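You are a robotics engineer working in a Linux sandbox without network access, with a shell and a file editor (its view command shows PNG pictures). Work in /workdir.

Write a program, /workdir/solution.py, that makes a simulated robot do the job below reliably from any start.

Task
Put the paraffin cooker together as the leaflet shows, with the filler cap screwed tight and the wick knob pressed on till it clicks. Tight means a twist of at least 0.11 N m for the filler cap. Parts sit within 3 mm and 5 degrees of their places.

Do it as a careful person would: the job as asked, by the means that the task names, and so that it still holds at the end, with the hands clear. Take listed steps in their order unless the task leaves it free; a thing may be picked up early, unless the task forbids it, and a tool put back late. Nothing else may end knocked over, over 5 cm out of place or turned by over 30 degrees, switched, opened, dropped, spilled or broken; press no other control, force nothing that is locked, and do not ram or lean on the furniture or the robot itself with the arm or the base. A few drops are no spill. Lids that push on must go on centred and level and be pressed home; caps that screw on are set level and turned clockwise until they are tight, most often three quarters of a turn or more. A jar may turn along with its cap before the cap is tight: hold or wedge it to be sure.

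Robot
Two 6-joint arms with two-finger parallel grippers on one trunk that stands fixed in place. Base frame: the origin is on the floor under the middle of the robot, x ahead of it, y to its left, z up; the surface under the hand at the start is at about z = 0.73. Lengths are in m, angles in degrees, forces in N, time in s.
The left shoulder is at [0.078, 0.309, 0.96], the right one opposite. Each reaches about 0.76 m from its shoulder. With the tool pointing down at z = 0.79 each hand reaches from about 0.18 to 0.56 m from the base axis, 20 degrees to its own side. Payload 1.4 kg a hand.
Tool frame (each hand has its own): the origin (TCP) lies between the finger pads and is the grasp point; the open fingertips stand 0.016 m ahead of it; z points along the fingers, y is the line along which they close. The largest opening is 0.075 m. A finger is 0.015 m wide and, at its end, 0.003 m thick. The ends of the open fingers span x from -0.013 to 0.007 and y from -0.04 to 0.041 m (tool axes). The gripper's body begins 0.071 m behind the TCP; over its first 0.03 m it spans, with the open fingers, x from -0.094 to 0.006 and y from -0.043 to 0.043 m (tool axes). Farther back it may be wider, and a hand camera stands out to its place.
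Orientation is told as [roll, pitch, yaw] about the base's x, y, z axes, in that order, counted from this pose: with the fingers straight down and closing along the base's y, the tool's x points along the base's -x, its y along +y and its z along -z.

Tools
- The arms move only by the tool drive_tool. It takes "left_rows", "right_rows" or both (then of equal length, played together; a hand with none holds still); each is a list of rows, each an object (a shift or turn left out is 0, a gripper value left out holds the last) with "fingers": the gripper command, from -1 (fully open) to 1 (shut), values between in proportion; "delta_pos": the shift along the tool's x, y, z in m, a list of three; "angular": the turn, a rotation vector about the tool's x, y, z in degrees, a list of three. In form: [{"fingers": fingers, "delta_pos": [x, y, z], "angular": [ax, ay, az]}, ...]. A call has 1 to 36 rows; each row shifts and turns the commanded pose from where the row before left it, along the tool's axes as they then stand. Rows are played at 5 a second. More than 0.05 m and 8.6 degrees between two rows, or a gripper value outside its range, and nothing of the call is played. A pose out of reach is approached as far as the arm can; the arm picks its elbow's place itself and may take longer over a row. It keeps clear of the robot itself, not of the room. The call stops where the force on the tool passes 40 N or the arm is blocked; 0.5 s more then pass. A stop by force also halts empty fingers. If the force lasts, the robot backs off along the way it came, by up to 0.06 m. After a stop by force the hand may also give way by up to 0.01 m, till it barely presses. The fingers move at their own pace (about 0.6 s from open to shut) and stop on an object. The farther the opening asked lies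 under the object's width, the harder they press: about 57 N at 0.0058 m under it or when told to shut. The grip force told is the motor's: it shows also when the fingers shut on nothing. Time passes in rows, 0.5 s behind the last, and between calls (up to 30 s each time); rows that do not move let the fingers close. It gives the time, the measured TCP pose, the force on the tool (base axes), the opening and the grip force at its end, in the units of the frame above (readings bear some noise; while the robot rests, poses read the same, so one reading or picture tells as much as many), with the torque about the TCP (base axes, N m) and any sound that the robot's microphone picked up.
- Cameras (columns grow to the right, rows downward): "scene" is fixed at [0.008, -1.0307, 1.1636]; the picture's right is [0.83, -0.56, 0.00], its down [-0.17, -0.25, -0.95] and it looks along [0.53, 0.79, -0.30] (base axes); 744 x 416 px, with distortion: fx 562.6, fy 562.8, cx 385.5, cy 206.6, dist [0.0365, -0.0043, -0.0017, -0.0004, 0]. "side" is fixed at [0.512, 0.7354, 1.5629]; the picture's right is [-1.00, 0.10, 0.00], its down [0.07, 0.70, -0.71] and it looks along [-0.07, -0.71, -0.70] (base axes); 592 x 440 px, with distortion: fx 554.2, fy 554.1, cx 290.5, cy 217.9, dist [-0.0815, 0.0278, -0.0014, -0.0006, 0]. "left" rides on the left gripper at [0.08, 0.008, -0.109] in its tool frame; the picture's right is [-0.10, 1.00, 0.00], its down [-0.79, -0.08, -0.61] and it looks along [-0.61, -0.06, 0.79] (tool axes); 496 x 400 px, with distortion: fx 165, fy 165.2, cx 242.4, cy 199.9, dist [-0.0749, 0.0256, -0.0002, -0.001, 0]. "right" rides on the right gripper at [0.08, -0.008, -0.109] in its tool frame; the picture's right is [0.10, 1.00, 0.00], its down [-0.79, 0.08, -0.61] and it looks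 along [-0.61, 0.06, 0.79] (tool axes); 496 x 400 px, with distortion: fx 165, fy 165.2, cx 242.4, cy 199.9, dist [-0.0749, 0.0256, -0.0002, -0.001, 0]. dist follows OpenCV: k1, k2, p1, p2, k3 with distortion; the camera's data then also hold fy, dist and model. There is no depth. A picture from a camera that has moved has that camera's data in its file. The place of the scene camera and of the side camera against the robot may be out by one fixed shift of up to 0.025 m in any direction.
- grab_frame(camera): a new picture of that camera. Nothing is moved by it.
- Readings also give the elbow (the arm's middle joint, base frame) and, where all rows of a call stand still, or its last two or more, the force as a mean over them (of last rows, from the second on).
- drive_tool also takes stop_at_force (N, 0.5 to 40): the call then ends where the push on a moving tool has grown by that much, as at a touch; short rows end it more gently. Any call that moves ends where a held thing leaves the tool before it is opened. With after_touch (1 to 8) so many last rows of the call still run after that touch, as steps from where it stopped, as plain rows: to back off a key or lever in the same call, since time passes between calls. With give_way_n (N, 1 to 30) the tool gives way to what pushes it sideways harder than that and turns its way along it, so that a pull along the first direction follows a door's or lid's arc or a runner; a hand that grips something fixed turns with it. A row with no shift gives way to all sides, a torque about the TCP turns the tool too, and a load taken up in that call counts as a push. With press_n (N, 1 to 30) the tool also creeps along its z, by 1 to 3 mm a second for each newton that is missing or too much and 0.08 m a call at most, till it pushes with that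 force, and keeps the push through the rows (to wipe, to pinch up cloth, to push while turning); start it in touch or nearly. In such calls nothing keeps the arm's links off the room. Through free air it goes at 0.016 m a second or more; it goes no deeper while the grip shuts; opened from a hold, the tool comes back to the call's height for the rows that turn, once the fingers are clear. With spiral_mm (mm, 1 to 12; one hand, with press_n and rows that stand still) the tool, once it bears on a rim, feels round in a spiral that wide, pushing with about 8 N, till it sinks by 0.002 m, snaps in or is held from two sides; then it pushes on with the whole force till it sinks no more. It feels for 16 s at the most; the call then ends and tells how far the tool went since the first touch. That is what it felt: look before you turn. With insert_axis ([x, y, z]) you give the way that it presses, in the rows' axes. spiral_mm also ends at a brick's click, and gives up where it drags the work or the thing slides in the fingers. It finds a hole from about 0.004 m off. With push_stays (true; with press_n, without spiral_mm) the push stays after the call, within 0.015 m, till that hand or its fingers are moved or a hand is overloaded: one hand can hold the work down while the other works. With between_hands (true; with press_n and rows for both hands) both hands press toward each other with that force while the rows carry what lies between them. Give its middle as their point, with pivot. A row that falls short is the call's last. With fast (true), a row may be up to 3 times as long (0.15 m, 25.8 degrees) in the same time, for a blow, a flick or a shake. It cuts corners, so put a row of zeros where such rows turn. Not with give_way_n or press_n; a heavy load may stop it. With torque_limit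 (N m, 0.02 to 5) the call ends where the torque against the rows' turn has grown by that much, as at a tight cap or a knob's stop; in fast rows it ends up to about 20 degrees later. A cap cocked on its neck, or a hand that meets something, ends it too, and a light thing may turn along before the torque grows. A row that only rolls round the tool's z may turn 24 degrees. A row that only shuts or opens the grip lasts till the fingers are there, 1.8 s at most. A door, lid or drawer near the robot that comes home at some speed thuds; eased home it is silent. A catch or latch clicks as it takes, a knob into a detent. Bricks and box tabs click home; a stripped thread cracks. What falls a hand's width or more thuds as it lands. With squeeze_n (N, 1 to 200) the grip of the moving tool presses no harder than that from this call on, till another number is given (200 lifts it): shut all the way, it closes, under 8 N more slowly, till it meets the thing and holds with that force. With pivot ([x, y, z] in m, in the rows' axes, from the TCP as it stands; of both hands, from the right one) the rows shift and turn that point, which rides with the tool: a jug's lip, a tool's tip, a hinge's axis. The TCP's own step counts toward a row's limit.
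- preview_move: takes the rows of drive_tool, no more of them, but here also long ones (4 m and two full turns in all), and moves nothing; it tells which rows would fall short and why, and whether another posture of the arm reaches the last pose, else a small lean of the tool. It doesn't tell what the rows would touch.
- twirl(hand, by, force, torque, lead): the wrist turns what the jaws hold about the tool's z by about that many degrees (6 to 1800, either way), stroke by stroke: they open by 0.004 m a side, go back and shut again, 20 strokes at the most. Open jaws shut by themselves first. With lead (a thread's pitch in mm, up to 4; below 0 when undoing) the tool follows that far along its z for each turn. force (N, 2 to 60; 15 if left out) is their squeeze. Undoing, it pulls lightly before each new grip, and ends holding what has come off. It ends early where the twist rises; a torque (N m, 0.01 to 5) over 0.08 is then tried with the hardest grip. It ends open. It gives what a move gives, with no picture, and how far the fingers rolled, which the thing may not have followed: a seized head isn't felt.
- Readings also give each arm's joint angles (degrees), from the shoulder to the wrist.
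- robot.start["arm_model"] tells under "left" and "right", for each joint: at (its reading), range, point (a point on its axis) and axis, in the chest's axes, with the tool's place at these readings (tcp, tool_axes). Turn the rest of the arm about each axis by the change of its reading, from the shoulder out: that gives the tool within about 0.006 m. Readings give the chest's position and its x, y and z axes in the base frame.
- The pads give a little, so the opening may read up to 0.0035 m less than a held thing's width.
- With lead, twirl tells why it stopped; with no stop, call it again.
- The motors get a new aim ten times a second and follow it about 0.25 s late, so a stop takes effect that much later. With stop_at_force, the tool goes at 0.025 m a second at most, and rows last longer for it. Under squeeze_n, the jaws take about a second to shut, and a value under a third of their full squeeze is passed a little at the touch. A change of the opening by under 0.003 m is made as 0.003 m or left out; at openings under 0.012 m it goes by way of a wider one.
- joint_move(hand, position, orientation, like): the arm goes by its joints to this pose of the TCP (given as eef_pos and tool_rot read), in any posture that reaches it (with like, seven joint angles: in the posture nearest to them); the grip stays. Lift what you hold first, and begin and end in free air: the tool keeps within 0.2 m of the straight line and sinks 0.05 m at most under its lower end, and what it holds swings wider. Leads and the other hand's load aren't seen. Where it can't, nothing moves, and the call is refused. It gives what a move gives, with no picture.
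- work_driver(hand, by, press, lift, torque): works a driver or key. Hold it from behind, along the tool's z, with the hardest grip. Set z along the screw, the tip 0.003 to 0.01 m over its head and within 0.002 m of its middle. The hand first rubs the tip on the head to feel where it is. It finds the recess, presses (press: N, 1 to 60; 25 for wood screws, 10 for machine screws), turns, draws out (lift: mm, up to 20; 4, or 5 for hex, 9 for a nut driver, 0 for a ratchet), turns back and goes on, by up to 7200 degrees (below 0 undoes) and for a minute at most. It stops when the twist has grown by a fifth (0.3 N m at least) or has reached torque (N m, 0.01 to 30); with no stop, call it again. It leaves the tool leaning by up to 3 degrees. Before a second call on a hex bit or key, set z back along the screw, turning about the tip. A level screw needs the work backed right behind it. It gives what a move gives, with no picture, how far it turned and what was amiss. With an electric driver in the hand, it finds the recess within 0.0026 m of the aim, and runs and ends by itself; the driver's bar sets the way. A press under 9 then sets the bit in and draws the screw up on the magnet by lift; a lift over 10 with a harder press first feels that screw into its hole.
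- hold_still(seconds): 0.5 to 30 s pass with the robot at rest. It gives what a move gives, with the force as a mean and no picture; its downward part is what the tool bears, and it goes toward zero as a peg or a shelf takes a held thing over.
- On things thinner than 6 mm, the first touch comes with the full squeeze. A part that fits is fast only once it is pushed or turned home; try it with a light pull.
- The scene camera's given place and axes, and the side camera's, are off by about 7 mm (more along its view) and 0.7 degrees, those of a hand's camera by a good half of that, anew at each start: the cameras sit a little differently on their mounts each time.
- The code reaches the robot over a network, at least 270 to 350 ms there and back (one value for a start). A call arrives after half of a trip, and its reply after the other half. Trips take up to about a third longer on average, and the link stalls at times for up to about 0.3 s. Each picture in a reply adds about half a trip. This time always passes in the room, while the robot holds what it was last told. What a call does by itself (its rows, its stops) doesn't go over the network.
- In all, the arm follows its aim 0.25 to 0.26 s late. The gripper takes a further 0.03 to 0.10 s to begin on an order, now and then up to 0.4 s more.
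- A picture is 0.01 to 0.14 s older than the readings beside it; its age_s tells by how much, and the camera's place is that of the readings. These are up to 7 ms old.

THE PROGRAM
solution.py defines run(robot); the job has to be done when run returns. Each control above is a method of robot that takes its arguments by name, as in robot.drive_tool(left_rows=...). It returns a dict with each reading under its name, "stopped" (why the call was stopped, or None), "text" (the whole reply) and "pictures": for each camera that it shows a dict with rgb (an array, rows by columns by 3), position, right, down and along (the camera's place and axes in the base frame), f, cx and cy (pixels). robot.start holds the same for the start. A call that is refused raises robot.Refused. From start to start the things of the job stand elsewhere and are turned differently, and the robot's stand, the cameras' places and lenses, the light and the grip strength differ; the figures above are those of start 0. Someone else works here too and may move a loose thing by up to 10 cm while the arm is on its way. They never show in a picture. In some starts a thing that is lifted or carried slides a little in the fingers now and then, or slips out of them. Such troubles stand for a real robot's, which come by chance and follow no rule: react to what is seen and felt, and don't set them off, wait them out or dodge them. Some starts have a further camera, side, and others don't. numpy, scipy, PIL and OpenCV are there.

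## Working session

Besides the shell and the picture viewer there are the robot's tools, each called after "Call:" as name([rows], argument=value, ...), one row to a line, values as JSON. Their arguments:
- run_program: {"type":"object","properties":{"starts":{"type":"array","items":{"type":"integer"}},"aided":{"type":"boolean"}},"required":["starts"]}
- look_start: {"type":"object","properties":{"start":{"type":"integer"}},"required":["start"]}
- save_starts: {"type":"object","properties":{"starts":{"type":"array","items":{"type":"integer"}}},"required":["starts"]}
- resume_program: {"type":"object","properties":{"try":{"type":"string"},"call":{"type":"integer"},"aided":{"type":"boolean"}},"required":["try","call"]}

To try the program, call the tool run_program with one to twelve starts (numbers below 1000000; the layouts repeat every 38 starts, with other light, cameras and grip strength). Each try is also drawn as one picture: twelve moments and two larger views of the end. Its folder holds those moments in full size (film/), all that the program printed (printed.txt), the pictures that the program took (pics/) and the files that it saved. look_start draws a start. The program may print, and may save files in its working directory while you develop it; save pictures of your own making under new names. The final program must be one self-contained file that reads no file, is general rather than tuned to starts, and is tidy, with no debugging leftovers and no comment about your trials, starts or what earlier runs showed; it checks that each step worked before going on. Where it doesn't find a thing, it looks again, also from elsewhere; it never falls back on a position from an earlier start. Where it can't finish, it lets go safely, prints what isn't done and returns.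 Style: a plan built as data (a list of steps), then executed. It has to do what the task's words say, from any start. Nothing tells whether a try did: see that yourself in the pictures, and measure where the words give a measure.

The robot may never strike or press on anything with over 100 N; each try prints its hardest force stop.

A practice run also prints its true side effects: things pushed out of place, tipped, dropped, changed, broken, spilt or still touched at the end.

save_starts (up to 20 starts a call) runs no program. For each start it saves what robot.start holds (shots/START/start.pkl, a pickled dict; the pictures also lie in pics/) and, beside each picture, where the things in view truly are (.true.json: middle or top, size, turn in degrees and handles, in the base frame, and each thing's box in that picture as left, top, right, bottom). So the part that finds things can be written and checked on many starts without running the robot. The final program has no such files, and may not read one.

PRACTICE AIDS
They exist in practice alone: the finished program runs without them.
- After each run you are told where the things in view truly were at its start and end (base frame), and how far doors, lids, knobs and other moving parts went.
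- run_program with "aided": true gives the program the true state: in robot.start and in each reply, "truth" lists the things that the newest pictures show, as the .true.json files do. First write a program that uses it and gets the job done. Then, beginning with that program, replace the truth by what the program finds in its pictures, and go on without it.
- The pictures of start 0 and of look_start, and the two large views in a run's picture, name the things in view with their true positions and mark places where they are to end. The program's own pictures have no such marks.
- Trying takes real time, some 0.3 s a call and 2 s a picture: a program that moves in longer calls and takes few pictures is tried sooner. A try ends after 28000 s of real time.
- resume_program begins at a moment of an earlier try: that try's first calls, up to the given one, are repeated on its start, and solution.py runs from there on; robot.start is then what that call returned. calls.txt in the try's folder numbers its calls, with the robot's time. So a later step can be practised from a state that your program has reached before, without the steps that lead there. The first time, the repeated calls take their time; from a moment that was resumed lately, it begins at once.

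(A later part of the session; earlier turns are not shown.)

```bash
cd /workdir; cat src/motion.py src/find.py
```

```text
# --------------------------------------------------------------------------- moving

class Trouble(Exception):
    """A step did not go as it should."""


class NoWay(Trouble):
    """A hand cannot get to a place, and has not moved."""


class Room:
    """What is in a hand's way: shapes with their frames, and balls that fill the other arm."""

    def __init__(self, placed, other=None):
        back = np.array([inverse(T) for T, kind in placed for _ in kind.bulk])
        bulk = np.concatenate([kind.bulk for _, kind in placed])
        self.turn, self.shift = back[:, :3, :3], (back[:, :3, 3] - bulk[:, :3])[..., None]
        self.half, self.ring = bulk[:, 3:6, None], bulk[:, 6:]
        self.other = other

    def clearance(self, balls, table=True):
        P = self.turn @ balls[:, :3].T + self.shift
        P[:, 0] = np.where(self.ring >= 0, np.hypot(P[:, 0], P[:, 1]) - self.ring, P[:, 0])
        d = np.abs(P) - self.half
        gaps = np.sqrt((np.maximum(d, 0) ** 2).sum(1)) + np.minimum(d.max(1), 0)
        gaps = gaps.min(0)
        if table:
            gaps = np.minimum(gaps, balls[:, 2] - TABLE + 0.006 * (balls[:, 3] < 0.005))
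        if self.other is not None:
            gaps = np.minimum(gaps, (cdist(balls[:, :3], self.other[:, :3]) - self.other[:, 3]).min(1) - 0.03)
        return (gaps - balls[:, 3]).min()


OWN_STAND = Room([(frame(TABLE * UP), ROBOT_STAND)])


def between(A, B, t):
    return frame(A[:3, 3] + t * (B[:3, 3] - A[:3, 3]), A[:3, :3] @ rot_of(t * vector_of(A[:3, :3].T @ B[:3, :3])))


def span(A, B):
    """The shift and the turn from one frame to another."""
    step = twist(inverse(A) @ B)
    return np.linalg.norm(step[:3]), np.linalg.norm(step[3:])


def rising(T, by):
    return T, shifted(T, by * UP)


def eased(count):
    t = np.arange(1, count + 1) / count
    return t * t * (3 - 2 * t)


class Hand(Arm):
    """An arm that can be moved. `command` is the pose that its motors are believed to aim at."""

    def __init__(self, robot, name):
        super().__init__(name)
        self.robot, self.heard = robot, ''
        self.held = self.grip = None
        self.note(robot.start)
        self.command, self.trust = self.reading, 1
        self.first_shot = Shot(self, robot.start['pictures'][name])

    def note(self, reply):
        roll, pitch, yaw = np.array(reply[self.name + '_tool_rot']) * DEG
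        self.reading = frame(reply[self.name + '_eef_pos'], rot_z(yaw) @ rot_y(pitch) @ rot_x(roll) @ DOWN)
        self.opening = reply[self.name + '_opening']
        self.force = np.array(reply.get(self.name + '_mean force', reply[self.name + '_ft_force']))
        self.moment = np.array(reply[self.name + '_moment'])

    def shoot(self):
        return Shot(self, self.robot.grab_frame(camera=self.name)['pictures'][self.name])

    @property
    def lag(self):
        """How far the tool is held back from its command; about 2 N push it back by 1 mm."""
        return self.reading[:3, 3] - self.command[:3, 3]

    def bare(self, opening):
        return hand_balls(opening, self.side)

    def laden(self, opening, kind, pose):
        return np.r_[self.bare(opening), np.c_[apply(pose, kind.balls[:, :3]), kind.balls[:, 3]]]

    @property
    def load(self):
        """Balls that fill the hand and what it holds, in the tool frame."""
        return self.bare(self.opening) if self.held is None else self.laden(self.opening, self.held.kind, self.held.pose)

    def sees(self, T, point):
        """Whether a point is in the picture with the tool at T."""
        X, picture = apply(inverse(T @ self.eye), point), self.first_shot.picture
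        return X[2] > 0 and picture.inside(picture.project(X), 12)

    @property
    def joints(self):
        return self.solve(self.command)[0]

    @property
    def rest_joints(self):
        """A posture out of the other arm's way."""
        return self.solve(frame(self.base + (0.2, 0.17 * self.side, 0.04), attitude(0.5 * self.side, 20 * DEG)))[0]

    def play(self, poses, opening=None, **options):
        """Commands the poses one by one; tells whether it got through them all."""
        for first in range(0, len(poses), 36):
            chain = [self.command, *poses[first:first + 36]]
            steps = [twist(inverse(a) @ b) for a, b in zip(chain, chain[1:])]
            rows = [{'delta_pos': s[:3].tolist(), 'angular': (s[3:] / DEG).tolist()} for s in steps]
            if opening is not None:
                rows[0]['fingers'] = float(np.clip(1 - 2 * opening / WIDEST, -1, 1))
            reply = self.robot.drive_tool(**{self.name + '_rows': rows}, **options)
            self.note(reply)
            self.heard += reply['text']
            self.command = chain[-1]
            cut_short = bool(reply['stopped']) or 'out of reach' in reply['text']
            if cut_short:
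                self.command, self.trust = self.reading, 0
            if self.held is not None and opening is None and not self.grip.holds(self.opening):
                part, self.held = self.held, None
                part.lose()
                raise Trouble(f'the {part.name} slipped out of the fingers')
            if cut_short:
                return False
        return True

    def rest(self):
        """In free air the tool stands at its command, so the belief about that is corrected."""
        if np.linalg.norm(self.lag) > 0.003:
            self.trust = 0
        self.command = between(self.command, self.reading, 1 / (self.trust + 1))
        self.trust = min(self.trust + 1, 5)

    def jaws(self, opening, **options):
        self.play([self.command] * 4, opening, **options)

    def slide(self, goal, step=0.012, **options):
        """Takes the command along a straight line."""
        shift, turn = span(self.command, goal)
        count = int(1.5 * max(shift / step, turn / (5 * DEG))) + 1
        return self.play([between(self.command, goal, t) for t in eased(count)], **options)

    def glide(self, T, step=0.012, **options):
        """Takes the tool along a straight line through free air, till it is truly at T."""
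        goal = self.reading_for(T)
        done = self.slide(goal, step, **options)
        if done:
            self.rest()
            if span(self.reading, goal)[0] > 0.0025:
                done = self.slide(goal, step, **options)
        return done

    def lower(self, T):
        """Glides down to T with care; a stop that only the joints' friction caused is gone past."""
        for _ in range(3):
            before = self.reading[2, 3]
            if self.glide(T, stop_at_force=12):
                return self.lag[2] < 0.0025
            if self.reading[2, 3] > before - 0.001:
                break
        return False

    def touch_down(self, T, force=10):
        """Goes toward T till the tool or its load bears on something."""
        goal = self.reading_for(T)
        for _ in range(3):
            before = self.reading[2, 3]
            if self.slide(goal, 0.003, stop_at_force=force) or self.reading[2, 3] > before - 0.001:
                break
            if self.reading[2, 3] < goal[2, 3] + 0.0075:
                break

    def press(self, forces, done):
        """Bears straight down on what the shut fingers touch, with one force after the other till `done()`.

        The wrist is far softer than the arm, so each joint is aimed off by just what that force bends it.
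        """
        start, q = self.reading, self.solve(self.reading)[0]
        tips = np.array([apply(self.chain(q + self.errors[:6] + step)[0], (0, 0, 0.016))
                         for step in np.r_[np.zeros((1, 6)), 1e-5 * np.eye(6)]])
        bend = -(tips[1:, 2] - tips[0, 2]) / 1e-5 / STIFFNESS
        for force in forces:
            went = self.slide(shifted(self.chain(q + force * bend)[0], -force / 7000 * UP), 0.004)
            if done() or not went or np.linalg.norm((self.reading - start)[:2, 3]) > 0.007:
                break
        self.slide(start, 0.008)

    def sweep(self, postures):
        """Goes through these joint readings, halting at each."""
        poses, q = [], self.joints
        for goal in postures:
            count = 2
            while True:
                leg = [self.chain(q + t * (goal - q))[0] for t in np.r_[0, eased(count)]]
                worst = max(max(shift / 0.04, turn / (8 * DEG)) for shift, turn in map(span, leg, leg[1:]))
                if worst < 1:
                    break
                count = int(count * worst) + 1
            poses, q = poses + leg[1:] + leg[-1:], goal
        done = self.play(poses[:-1])
        if done:
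            self.rest()
        return done

    def raised(self, T, height):
        """A posture with the tool lifted to this height; it leans or draws back if it has to."""
        p, R = T[:3, 3], T[:3, :3]
        outward = unit((p - self.base) * [1, 1, 0])
        for back, lean in ((0, 0), (0, 10), (0.03, 0), (0.03, 10), (0.03, 20), (0.07, 20), (0.12, 30)):
            q, room = self.posture(frame(np.r_[p[:2], max(height, p[2])] - back * outward,
                                         rot_of(np.cross(outward, UP) * lean * DEG) @ R))
            if room > 1 * DEG:
                return q
        return None

    def gap(self, room, q, load):
        """The clearance in a posture. The robot also keeps off its stand by where it reads itself to be."""
        gap, read = room.clearance(self.balls(q, load)), self.chain(q)[0]
        if read[0, 3] < 0.35:
            gap = min(gap, OWN_STAND.clearance(np.c_[apply(read, load[:, :3]), load[:, 3]], table=False) - 0.003)
        return gap

    def leeway(self, room, route, load):
        """By how much a route keeps clearer of the room than it has to."""
        ends = [self.balls(q, load) for q in (route[0], route[-1])]
        allowed = [min(self.gap(room, q, load) - 0.003, 0.02) for q in (route[0], route[-1])]
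        least = np.inf
        for a, b in zip(route, route[1:]):
            count = int(np.abs(self.balls(a, load) - self.balls(b, load)).max() / 0.012) + 2
            for t in np.arange(1, count + 1) / count:
                q = a + t * (b - a)
                balls = self.balls(q, load)
                need = min(0.025, *(gap + 0.2 * np.abs(balls - end).max() for gap, end in zip(allowed, ends)))
                least = min(least, self.gap(room, q, load) - need)
                if least < -0.012:
                    return least
        return least

    def route(self, room, start, goal, load):
        """The postures of a low way between two postures that keeps clear of the room."""
        A, B = (self.footing(self.errors) @ self.chain(q + self.errors[:6])[0] for q in (start, goal))
        home = self.posture(frame(self.base + (0.3, 0, 0.09), attitude(0, 40 * DEG)))[0]
        routes = [[]]
        for height in np.arange(min(A[2, 3], B[2, 3]) + 0.03, 1.13, 0.03):
            up, down = self.raised(A, height), self.raised(B, height)
            if up is not None and down is not None:
                routes.append([up] * bool(height > A[2, 3]) + [down] * bool(height > B[2, 3]))
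        routes += [[*way[:1], home, *way[-1:]] for way in routes[::-2]]
        best, most = None, -0.012
        for way in routes:
            leeway = self.leeway(room, [start, *way, goal], load)
            if leeway > most:
                best, most = [*way, goal], leeway
            if leeway >= 0:
                break
        if best is None:
            raise NoWay(f'the {self.name} hand finds no clear way')
        return best

    def travel(self, room, goal):
        """Goes round what is in the room to these joint readings."""
        if not self.sweep(self.route(room, self.joints, goal, self.load)):
            if span(self.reading, self.chain(goal)[0])[0] > 0.008:
                raise Trouble(f'the {self.name} hand was stopped on its way')

    def joints_for(self, T):
        q, reach = self.solve(self.reading_for(T))
        if reach < -2 * DEG:
            raise NoWay(f'the {self.name} hand does not reach that far')
        return q

    def strain(self, room, poses, load, margin=2.0):
        """How awkward these poses are; infinite if they lack `margin` in degrees to a limit or mm to the room."""
        postures = []
        for T in poses:
            postures.append(self.posture(T))
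            if postures[-1][1] < margin * DEG:
                return np.inf
        reach = min(r for _, r in postures) / DEG
        gap = min(self.gap(room, q, load) for q, _ in postures) / MM
        if gap < margin:
            return np.inf
        q = postures[0][0]
        return 8 / max(reach, 0.5) + 10 / np.clip(gap, 0.5, 25) + 0.3 * q[4] ** 2 + 0.15 * q[5] ** 2


# --------------------------------------------------------------------------- finding

def ramp(value, low, high):
    return np.clip((value - low) / (high - low), 0, 1)


class Clues:
    """What a picture tells a search: the direction of its edges, its colours and what is in the way."""

    def __init__(self, shot, things):
        self.shot, self.camera = shot, shot.camera
        image = shot.picture.smooth
        du, dv = (cv2.Sobel(image, -1, *order, scale=1 / 8) for order in ((1, 0), (0, 1)))
        power = (du * du + dv * dv).sum(-1) + 60
        doubled = np.dstack([(du * du - dv * dv).sum(-1) / power, 2 * (du * dv).sum(-1) / power])
        self.edges = np.dstack([cv2.GaussianBlur(doubled, (0, 0), 0.6), self.depth(things)])
        r, g, b = np.moveaxis(image + 10, -1, 0)
        total = r + g + b
        red, yellow, bright = (r - g) / total, (r + g - 2 * b) / 2 / total, total / 3
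        grey = ramp(yellow, 0.085, 0.04) * ramp(np.abs(red), 0.1, 0.05)
        self.colours = {GREEN: ramp((g - np.maximum(r, b)) / total, 0.02, 0.08), RED: ramp(red, 0.15, 0.27),
                        DARK: np.maximum(ramp(bright, 100, 55), grey * ramp(bright, 170, 120)) * ramp(red, -0.15, -0.05),
                        LIGHT: grey * ramp(bright, 80, 140), BRASS: ramp(yellow, 0.11, 0.22) * ramp(red, 0.3, 0.2)}

    def depth(self, things):
        """For each pixel, how far away the gripper or a known thing blocks the view."""
        picture = self.shot.picture
        depth = np.full(picture.rgb.shape[:2], 9, np.float32)
        back = inverse(self.camera)
        covers = [(apply(inverse(self.shot.arm.eye), block.corners), 0) for block in self.shot.blocks]
        covers += [(apply(back @ thing.world, thing.kind.balls[:, :3]), np.linalg.norm(apply(back, thing.place)))
                   for thing in things if thing.kind.solid]
        for X, far in sorted(covers, key=lambda cover: -cover[1]):
            X = X[X[:, 2] > 0.25 * np.linalg.norm(X, axis=1)]
            if len(X) > 2:
                hull = cv2.convexHull(picture.project(X).astype(np.int32))
                cv2.fillConvexPoly(depth, hull, far)
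                cv2.polylines(depth, [hull], True, far, 3 if far else 7)
        depth[:2] = depth[-2:] = depth[:, :2] = depth[:, -2:] = 0
        return depth

    def evidence(self, kind, poses):
        """Sums over the edges and over the spots of a shape at places near each other.

        The rows are: agreement of the edges, their share in view, and the same for the spots.
        """
        picture, sums = self.shot.picture, np.zeros((4, len(poses)), np.float32)
        back = inverse(self.camera)
        mean = frame(poses[:, :3, 3].mean(0), poses[0, :3, :3])
        T = back @ mean
        centre = apply(T, kind.middle)
        far = np.linalg.norm(centre)
        if far > 0.62 + kind.radius or centre[2] < 0.4 * far or not picture.inside(picture.project(centre), -40):
            return sums
        moves = ((poses[:, :3, 3] - mean[:3, 3]) @ back[:3, :3].T).astype(np.float32)[:, None]

        def seen(points):
            X = apply(T, points).astype(np.float32) + moves
            uv = picture.project(X)
            values = sample(self.edges, uv)
            return uv, values, (values[..., 2] ** 2 > (X * X).sum(-1)) & (X[..., 2] > 0.05)

        E = edge_points(kind.solids, inverse(T)[:3, 3], kind.size / 8)
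        E = E[np.linspace(0, len(E) - 1, min(len(E), 48)).astype(int)]
        if len(E):
            n = picture.across(apply(T, E[:, :3]), E[:, 3:6] @ T[:3, :3].T, E[:, 6:9] @ T[:3, :3].T)[1]
            _, values, visible = seen(E[:, :3])
            agreement = values[..., 0] * (n[:, 0] ** 2 - n[:, 1] ** 2) + values[..., 1] * 2 * n[:, 0] * n[:, 1]
            sums[:2] = (agreement * visible).mean(1), visible.mean(1)
        if len(kind.spots):
            uv, _, visible = seen(kind.spots[:, :3])
            colour = sample(self.colours[kind.spots[0, 3]][..., None], uv)[..., 0]
            sums[2:] = (colour * visible).mean(1), visible.mean(1)
        return sums * min(1, (0.3 / far) ** 2)


def scores(clues, kind, poses):
    """How well the pictures speak for a shape at each of these places."""
    edge, edge_share, colour, colour_share = sum(c.evidence(kind, poses) for c in clues)
    if not kind.solids:
        return colour / (colour_share + 0.3)
    return edge / (edge_share + 0.3) * (0.25 + 0.75 * colour / (colour_share + 0.05) if len(kind.spots) else 1)


def likely_places(clues, kind, area, step, attitudes=(frame(TABLE * UP),)):
    """The best place in each tile of the table within (x0, x1, y0, y1), with its score, the best first."""
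    side = step * int(np.ceil(0.08 / step))
    offsets = np.stack(np.meshgrid(*[np.arange(0, side - 1e-6, step)] * 2), -1).reshape(-1, 2)
    found = []
    for x in np.arange(area[0], area[1], side):
        for y in np.arange(area[2], area[3], side):
            for T in attitudes:
                poses = np.tile(T, (len(offsets), 1, 1))
                poses[:, :2, 3] += offsets + (x, y)
                values = scores(clues, kind, poses)
                found.append((values.max(), poses[values.argmax()]))
    found.sort(key=lambda entry: -entry[0])
    places = [apply(T, kind.middle) for _, T in found]
    return [entry for i, entry in enumerate(found[:40])
            if all(np.linalg.norm(places[i] - other) > 0.02 for other in places[:i])]
```

```bash
cd /workdir; cat src/track.py src/geom.py src/view.py
```

```text
# --------------------------------------------------------------------------- tracking

def adjoint(T):
    R, (x, y, z) = T[:3, :3], T[:3, 3]
    return np.block([[R, np.array([[0, -z, y], [z, 0, -x], [-y, x, 0]]) @ R], [np.zeros((3, 3)), R]])


def twist(T):
    return np.r_[T[:3, 3], vector_of(T[:3, :3])]


def spread_of(sideways, upward, tilt, turn):
    """Standard deviations of a pose, from mm and degrees."""
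    return np.array([sideways * MM, sideways * MM, upward * MM, tilt * DEG, tilt * DEG, turn * DEG])


class Thing:
    """A rigid thing; its pose is told in its parent: an arm's tool, another thing, or the base."""

    def __init__(self, name, kind):
        self.name, self.kind = name, kind
        self.parent = self.pose = self.slots = None
        self.lost = True

    def lose(self):
        """From now on the pose only tells where the thing was last."""
        self.parent, self.pose, self.lost = None, self.world, True

    @property
    def world(self):
        if self.parent is None:
            return self.pose
        return (self.parent.tool if isinstance(self.parent, Arm) else self.parent.world) @ self.pose

    @property
    def place(self):
        return self.world[:3, 3]


class Shot:
    """A hand camera's picture with the readings that go with it."""

    def __init__(self, arm, data):
        self.arm, self.picture = arm, Picture(data)
        if arm.mount is None:
            arm.mount = inverse(arm.reading) @ self.picture.told
        self.reading = arm.reading = self.picture.told @ inverse(arm.mount)
        self.blocks = hand_blocks(arm.opening)

    @property
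    def camera(self):
        return self.arm.actual(self.reading) @ self.arm.eye

    def blocked(self, X, grow=0.003):
        """Which points (camera frame) are out of the picture or behind the gripper."""
        out = ~self.picture.inside(self.picture.project(X), 5) | (X[:, 2] < 0.42 * np.linalg.norm(X, axis=1))
        eye = self.arm.eye
        points = apply(eye, X)
        near = np.flatnonzero(~out & (points[:, 0] - eye[0, 3] < -0.45 * (points[:, 2] - eye[2, 3])))
        for block in self.blocks if len(near) else ():
            out[near] |= block.first_hit(points[near], eye[:3, 3] - points[near], grow) < 1
        return out


class Fit:
    """How a shape's edges sit in one picture: a correction to its pose, and how well they agree."""

    def __init__(self, shift, information=None, pull=None, quality=0.0, count=0):
        self.shift, self.information, self.pull = shift, information, pull
        self.quality, self.count = quality, count


def edge_offsets(picture, uv, normal, tint, width):
    """How far along its normal each edge point finds its edge, and how surely."""
    reach = max(2, round(2.5 * width))
    offsets = np.arange(-reach, reach + 0.01, 0.5)
    strength = picture.contrast(uv, normal, tint, offsets)
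    a, b, c = strength[:, :-2], strength[:, 1:-1], strength[:, 2:]
    peak = np.where((b > a) & (b >= c) & (b > 5), b, 0)
    place = offsets[1:-1] + np.clip(0.25 * (a - c) / np.minimum(a - 2 * b + c, -1e-6), -0.3, 0.3)
    weight = peak / (peak + 15) * np.exp(-place ** 2 / (2 * width ** 2)) * peak / (peak.max(1, keepdims=True) + 1e-6)
    total = weight.sum(1)
    return (weight * place).sum(1) / (total + 1e-9), total / (total + 0.25)


def fit_edges(picture, pose, points_for, prior, middle):
    """Moves a pose (camera frame) onto the picture's edges, as far as its covariance allows."""
    def in_picture(E, T):
        X = apply(T, E[:, :3])
        uv, normal = picture.across(X, E[:, 3:6] @ T[:3, :3].T, E[:, 6:9] @ T[:3, :3].T)
        return X, uv, normal

    def motion(P, T):
        ways = np.concatenate([np.tile(np.eye(3), (len(P), 1, 1)), np.cross(np.eye(3)[None], P[:, None])], 1)
        X = apply(T, P)
        return (picture.project(X[:, None] + 1e-5 * ways @ T[:3, :3].T) - picture.project(X)[:, None]) / 1e-5

    shift = np.zeros(6)
    E = points_for(pose)
    if len(E) < 10:
        return Fit(shift, count=len(E))
    G = motion(np.array([middle]), pose)[0].T
    wander = G @ prior @ G.T
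    sigma = np.sqrt(np.linalg.eigvalsh(wander)[1])
    left = prior
    if sigma > 0.9:
        steps = np.arange(-1, 1.01, 1 / np.clip(np.ceil(3.5 * sigma), 4, 24)) * min(3.5 * sigma, 36)
        moves = np.stack(np.meshgrid(steps, steps), -1).reshape(-1, 2)
        some = E[::len(E) // 120 + 1]
        _, uv, normal = in_picture(some, pose)
        at = uv + moves[:, None]
        strength = edge_strength(picture.sample(at - 1.3 * normal) - picture.sample(at + 1.3 * normal),
                                 some[None, :, 9].astype(int))
        cost = (moves @ np.linalg.inv(wander + np.eye(2)) * moves).sum(1)
        gain = prior @ G.T @ np.linalg.inv(wander + 0.05 * np.eye(2))
        shift = gain @ moves[np.argmax((strength / (np.abs(strength) + 25)).mean(1) - 0.006 * cost)]
        left = prior - gain @ G @ prior
    ways = motion(E[:, :3], pose)
    width = np.clip(np.sqrt(np.einsum('nik,ij,njk->n', ways, left, ways).mean()), 1.3, 4.0)
    stiffness = np.linalg.inv(prior)
    widths = np.r_[np.geomspace(width, 0.8, int(4 + 2 * width)), 0.8, 0.8]
    for i, width in enumerate(widths):
        T = pose @ nudge(shift)
        if i % 4 == 0:
            E = points_for(T)
            if len(E) < 10:
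                return Fit(shift, count=len(E))
        _, uv, normal = in_picture(E, T)
        offset, weight = edge_offsets(picture, uv, normal, E[:, 9].astype(int), width)
        # Blur swells or shrinks an outline as a whole, so that is fitted along with the pose.
        J = np.c_[(motion(E[:, :3], T) * normal[:, None]).sum(-1), np.ones(len(E))]
        H, g = J.T @ (J * weight[:, None]), J.T @ (weight * offset)
        swell = H[6, 6] + 1 / 0.3 ** 2
        information = H[:6, :6] - np.outer(H[:6, 6], H[:6, 6]) / swell
        pull = g[:6] - H[:6, 6] * g[6] / swell + information @ shift
        shift = np.linalg.solve(information + stiffness, pull)
    return Fit(shift, information, pull, weight.mean(), len(E))


class Tracker:
    """A Kalman filter over the arms' errors and the poses of the things."""

    def __init__(self, arms, things):
        self.arms, self.things = arms, things
        used = 0
        for item in [*arms, *things]:
            size = 28 if isinstance(item, Arm) else 6
            item.slots = slice(used, used + size)
            used += size
        self.cov = np.zeros((used, used))
        for arm in arms:
            self.reset(arm.slots, Arm.SPREAD)
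            # Straight ahead of the shoulder the errors of the joints and of the base cancel in position.
            for row in self.sensitivity(arm, frame(arm.base + (0.35, 0, -0.06), DOWN))[:3]:
                self.constrain(row, 0, 0.002)

    def reset(self, slots, spread):
        self.cov[slots, :] = 0
        self.cov[:, slots] = 0
        self.cov[slots, slots] = np.diag(spread ** 2)

    def state(self):
        return (self.cov.copy(), [arm.errors.copy() for arm in self.arms],
                [(thing.parent, thing.pose, thing.lost) for thing in self.things])

    def restore(self, state):
        self.cov = state[0].copy()
        for arm, errors in zip(self.arms, state[1]):
            arm.errors = errors.copy()
        for thing, known in zip(self.things, state[2]):
            thing.parent, thing.pose, thing.lost = known

    def put(self, thing, parent, pose, spread):
        thing.parent, thing.pose, thing.lost = parent, pose, False
        self.reset(thing.slots, spread)

    def loosen(self, thing, spread, about=(0, 0, 0)):
        A = adjoint(frame(about))
        self.cov[thing.slots, thing.slots] += A @ np.diag(spread ** 2) @ A.T

    def loosen_along(self, thing, shift):
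        self.cov[thing.slots, thing.slots][:3, :3] += np.outer(shift, shift)

    def turn(self, thing, by):
        """Turns a thing's frame about its axis, keeping what is known about where it stands."""
        thing.pose, A = turned(thing.pose, by), np.eye(len(self.cov))
        A[thing.slots, thing.slots] = adjoint(frame(R=rot_z(-by)))
        self.cov = A @ self.cov @ A.T

    def known(self):
        return [thing for thing in self.things if not thing.lost]

    def arrive(self, arm, reading):
        """Forgets the arm's leftover error, the more the farther it has moved."""
        if arm.seen_at is not None:
            moved = twist(inverse(arm.seen_at) @ reading)
            keep = np.exp(-np.linalg.norm(moved[:3]) / 0.12 - np.linalg.norm(moved[3:]) / 0.4) * 0.97
            rest = slice(arm.slots.stop - 6, arm.slots.stop)
            arm.errors[Arm.REST] *= keep
            self.cov[rest, :] *= keep
            self.cov[:, rest] *= keep
            self.cov[rest, rest] += np.diag(Arm.SPREAD[Arm.REST] ** 2) * (1 - keep ** 2)
        arm.seen_at = reading

    def sensitivity(self, item, reading=None):
        """How the state moves a tool or a thing, in its own frame."""
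        J = np.zeros((6, len(self.cov)))
        if isinstance(item, Arm):
            reading = item.reading if reading is None else reading
            back = inverse(item.actual(reading))
            for k in range(16):
                errors = item.errors.copy()
                errors[k] += 1e-5
                J[:, item.slots.start + k] = twist(back @ item.actual(reading, errors)) / 1e-5
            J[:, item.slots.stop - 6:item.slots.stop] = np.eye(6)
            return J
        if item.parent is not None:
            J += adjoint(inverse(item.pose)) @ self.sensitivity(item.parent)
        J[:, item.slots] += np.eye(6)
        return J

    def correct(self, J, information, pull):
        """Takes in a measurement of J @ state, given by its information and information * value."""
        PJ = self.cov @ J.T
        gain = PJ @ np.linalg.inv(np.eye(len(J)) + information @ J @ PJ)
        step = gain @ pull
        self.cov = self.cov - gain @ information @ PJ.T
        self.cov = (self.cov + self.cov.T) / 2
        for arm in self.arms:
            arm.errors = arm.errors + step[arm.slots]
        for thing in self.known():
            thing.pose = thing.pose @ nudge(step[thing.slots])

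    def reparent(self, thing, parent):
        """Leaves a thing where it is but lets it go with another parent from now on."""
        world, J = thing.world, self.sensitivity(thing)
        thing.parent, thing.pose = parent, np.eye(4)
        thing.pose = inverse(thing.world) @ world
        if parent is not None:
            J -= adjoint(inverse(thing.pose)) @ self.sensitivity(parent)
        A = np.eye(len(self.cov))
        A[thing.slots] = J
        self.cov = A @ self.cov @ A.T

    def covered(self, camera, X, but):
        """Which points (camera frame) lie behind other things."""
        out = np.zeros(len(X), bool)
        for other in self.known():
            if other is not but:
                T = inverse(other.world) @ camera
                points, eye = apply(T, X), T[:3, 3]
                run = eye - points
                t = np.clip(((other.kind.middle - points) * run).sum(1) / (run * run).sum(1), 0, 1)
                near = np.linalg.norm(points + t[:, None] * run - other.kind.middle, axis=1) < other.kind.size
                if near.any():
                    out[near] |= hidden(other.kind.solids, points[near] + 0.003 * run[near], eye)
        return out

    def points_in_view(self, shot, thing, pose, camera):
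        eye = inverse(pose)[:3, 3]
        E = edge_points(thing.kind.solids, eye, 2.5 * np.linalg.norm(eye - thing.kind.middle) / shot.picture.focal[0])
        E = E[~shot.blocked(apply(pose, E[:, :3]), 0.001 if thing.parent is shot.arm else 0.003)]
        return E[~self.covered(camera, apply(pose, E[:, :3] + 0.4 * MM * E[:, 6:9]), thing)]

    def measure(self, shot, thing, slack=None):
        """Fits a thing to a picture without changing the state."""
        arm, camera = shot.arm, shot.camera
        pose = inverse(camera) @ thing.world
        seen = adjoint(inverse(arm.eye)) @ self.sensitivity(arm, shot.reading)
        seen[:, arm.slots.start + 16:arm.slots.start + 22] += np.eye(6)
        J = self.sensitivity(thing) - adjoint(inverse(pose)) @ seen
        A = adjoint(frame(thing.kind.middle))
        floor = A @ np.diag(spread_of(0.12, 0.2, 0.15, 0.15) ** 2) @ A.T
        prior = J @ self.cov @ J.T + floor + (0 if slack is None else A @ np.diag(slack ** 2) @ A.T)
        fit = fit_edges(shot.picture, pose, lambda T: self.points_in_view(shot, thing, T, camera),
                        prior, thing.kind.middle)
        fit.J, fit.floor = J, floor
        fit.surprise = np.sqrt(fit.shift @ np.linalg.solve(prior, fit.shift))
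        return fit

    def accept(self, fit):
        blunt = np.linalg.inv(np.eye(6) + fit.information @ fit.floor)
        self.correct(fit.J, blunt @ fit.information, blunt @ fit.pull)

    def constrain(self, row, change, spread):
        """Takes in that `row` @ state has to change by this much."""
        self.correct(row[None], np.array([[spread ** -2]]), np.array([change / spread ** 2]))

    def seat_camera(self, shot):
        """Learns how the camera sits on the hand from the outline of the open fingers."""
        arm, E = shot.arm, finger_edges()
        J = np.zeros((6, len(self.cov)))
        J[:, arm.slots.start + 16:arm.slots.start + 22] = -adjoint(arm.eye)
        floor = np.diag(spread_of(0.5, 0.7, 0.3, 0.3) ** 2)
        fit = fit_edges(shot.picture, inverse(arm.eye), lambda T: E, J @ self.cov @ J.T + floor, np.zeros(3))
        fit.J, fit.floor = J, floor
        if fit.quality > 0.5:
            self.accept(fit)
        return fit.quality > 0.5


"""Assembles a paraffin cooker with two arms, steering by the hand cameras."""
import collections
import contextlib
import itertools

import cv2
import numpy as np
from scipy.spatial import ConvexHull
from scipy.spatial.distance import cdist

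# --------------------------------------------------------------------------- geometry

DEG = np.pi / 180
MM = 1e-3
TABLE = 0.73
UP = np.array([0.0, 0.0, 1.0])


def rot_x(a):
    c, s = np.cos(a), np.sin(a)
    return np.array([[1, 0, 0], [0, c, -s], [0, s, c]])


def rot_y(a):
    c, s = np.cos(a), np.sin(a)
    return np.array([[c, 0, s], [0, 1, 0], [-s, 0, c]])


def rot_z(a):
    c, s = np.cos(a), np.sin(a)
    return np.array([[c, -s, 0], [s, c, 0], [0, 0, 1]])


def rot_of(vector):
    return cv2.Rodrigues(np.array(vector, float))[0]


def vector_of(R):
    v = np.array([R[2, 1] - R[1, 2], R[0, 2] - R[2, 0], R[1, 0] - R[0, 1]]) / 2
    s, c = np.linalg.norm(v), (np.trace(R) - 1) / 2
    if s < 1e-6:
        return v if c > 0 else cv2.Rodrigues(np.array(R, float))[0].ravel()
    return v / s * np.arctan2(s, c)


def frame(p=(0, 0, 0), R=None):
    T = np.eye(4)
    T[:3, 3] = p
    if R is not None:
        T[:3, :3] = R
    return T


def inverse(T):
    return frame(-T[:3, :3].T @ T[:3, 3], T[:3, :3].T)


def apply(T, points):
    return np.asarray(points, float) @ T[:3, :3].T + T[:3, 3]


def nudge(x):
    """The frame for a shift x[:3] and a turn x[3:]."""
    return frame(x[:3], rot_of(x[3:]))


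def shifted(T, by):
    return frame(T[:3, 3] + by, T[:3, :3])


def unit(v):
    return v / (np.linalg.norm(v, axis=-1, keepdims=True) + 1e-12)


def wrap(a, period=2 * np.pi):
    return (a + period / 2) % period - period / 2


def heading(T):
    return np.arctan2(T[1, 0], T[0, 0])


def turned(T, by):
    return T @ frame(R=rot_z(by))


# --------------------------------------------------------------------------- pictures

def sample(image, uv):
    flat = uv.reshape(-1, 2).astype(np.float32)
    count = len(flat)
    flat = np.r_[flat, np.zeros((-count % 512 or 512, 2), np.float32)].reshape(-1, 512, 2)
    values = cv2.remap(image, flat, None, cv2.INTER_LINEAR, borderMode=cv2.BORDER_REPLICATE)
    return values.reshape(-1, image.shape[2])[:count].reshape(uv.shape[:-1] + image.shape[2:])


class Picture:
    """One camera picture with its lens; points are given in the camera's frame."""

    def __init__(self, data):
        self.rgb = np.asarray(data['rgb'], np.float32)
        self.smooth = cv2.GaussianBlur(self.rgb, (0, 0), 0.6)
        self.focal = np.array([data['f'], data.get('fy', data['f'])], float)
        self.centre = np.array([data['cx'], data['cy']], float)
        self.dist = np.array(data.get('dist', [0] * 5), float)
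        u, _, vt = np.linalg.svd(np.array([data['right'], data['down'], data['along']], float).T)
        self.told = frame(data['position'], u @ vt)

    def project(self, X):
        z = np.maximum(X[..., 2], 1e-3)
        x, y = X[..., 0] / z, X[..., 1] / z
        k1, k2, p1, p2, k3 = self.dist
        r = x * x + y * y
        q = np.minimum(r, 4.5)
        k = 1 + q * (k1 + q * (k2 + q * k3))
        return np.stack([x * k + 2 * p1 * x * y + p2 * (r + 2 * x * x),
                         y * k + p1 * (r + 2 * y * y) + 2 * p2 * x * y], -1) * self.focal + self.centre

    def inside(self, uv, margin=4):
        rows, columns = self.rgb.shape[:2]
        return ((uv >= margin) & (uv < [columns - 1 - margin, rows - 1 - margin])).all(-1)

    def sample(self, uv):
        return sample(self.smooth, uv)

    def across(self, X, tangent, outward):
        """Picture places of edge points and the edges' outward normals there."""
        uv = self.project(X)
        t = unit(self.project(X + 1e-4 * tangent) - uv)
        n = np.stack([t[..., 1], -t[..., 0]], -1)
        side = ((self.project(X + 1e-4 * outward) - uv) * n).sum(-1, keepdims=True)
        return uv, np.where(side < 0, -n, n)

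    def contrast(self, uv, normal, tint, offsets):
        """How strong an edge of the right colour is at each offset along the normals."""
        steps = np.r_[offsets[0] - 0.5, offsets, offsets[-1] + 0.5]
        places = uv[:, None] + normal[:, None] * steps[:, None]
        along = 0.8 * np.c_[-normal[:, 1], normal[:, 0]][:, None]
        values = (self.sample(places + along) + self.sample(places - along)) / 2
        return edge_strength(values[:, :-2] - values[:, 2:], tint[:, None])


def edge_strength(step, tint):
    """The part of a colour step (inside less outside) that speaks for an edge of this tint."""
    return np.where(tint == ANY, np.linalg.norm(step, axis=-1), (step * TINTS[tint]).sum(-1) * 1.5)


def hidden(solids, points, eye):
    """Which points the solids hide from the eye; all in the solids' frame."""
    run = eye - points
    out = np.zeros(len(points), bool)
    for solid in solids:
        out |= solid.first_hit(points, run) < 1
    return out


def edge_points(solids, eye, spacing):
    """The edge points of a shape that the shape itself leaves in view."""
    rows = [r for solid in solids for r in solid.edges(eye, spacing)]
    if not rows:
        return np.zeros((0, 10))
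    E = np.concatenate(rows)
    return E[~hidden(solids, E[:, :3] + 0.4 * MM * E[:, 6:9], eye)]
```

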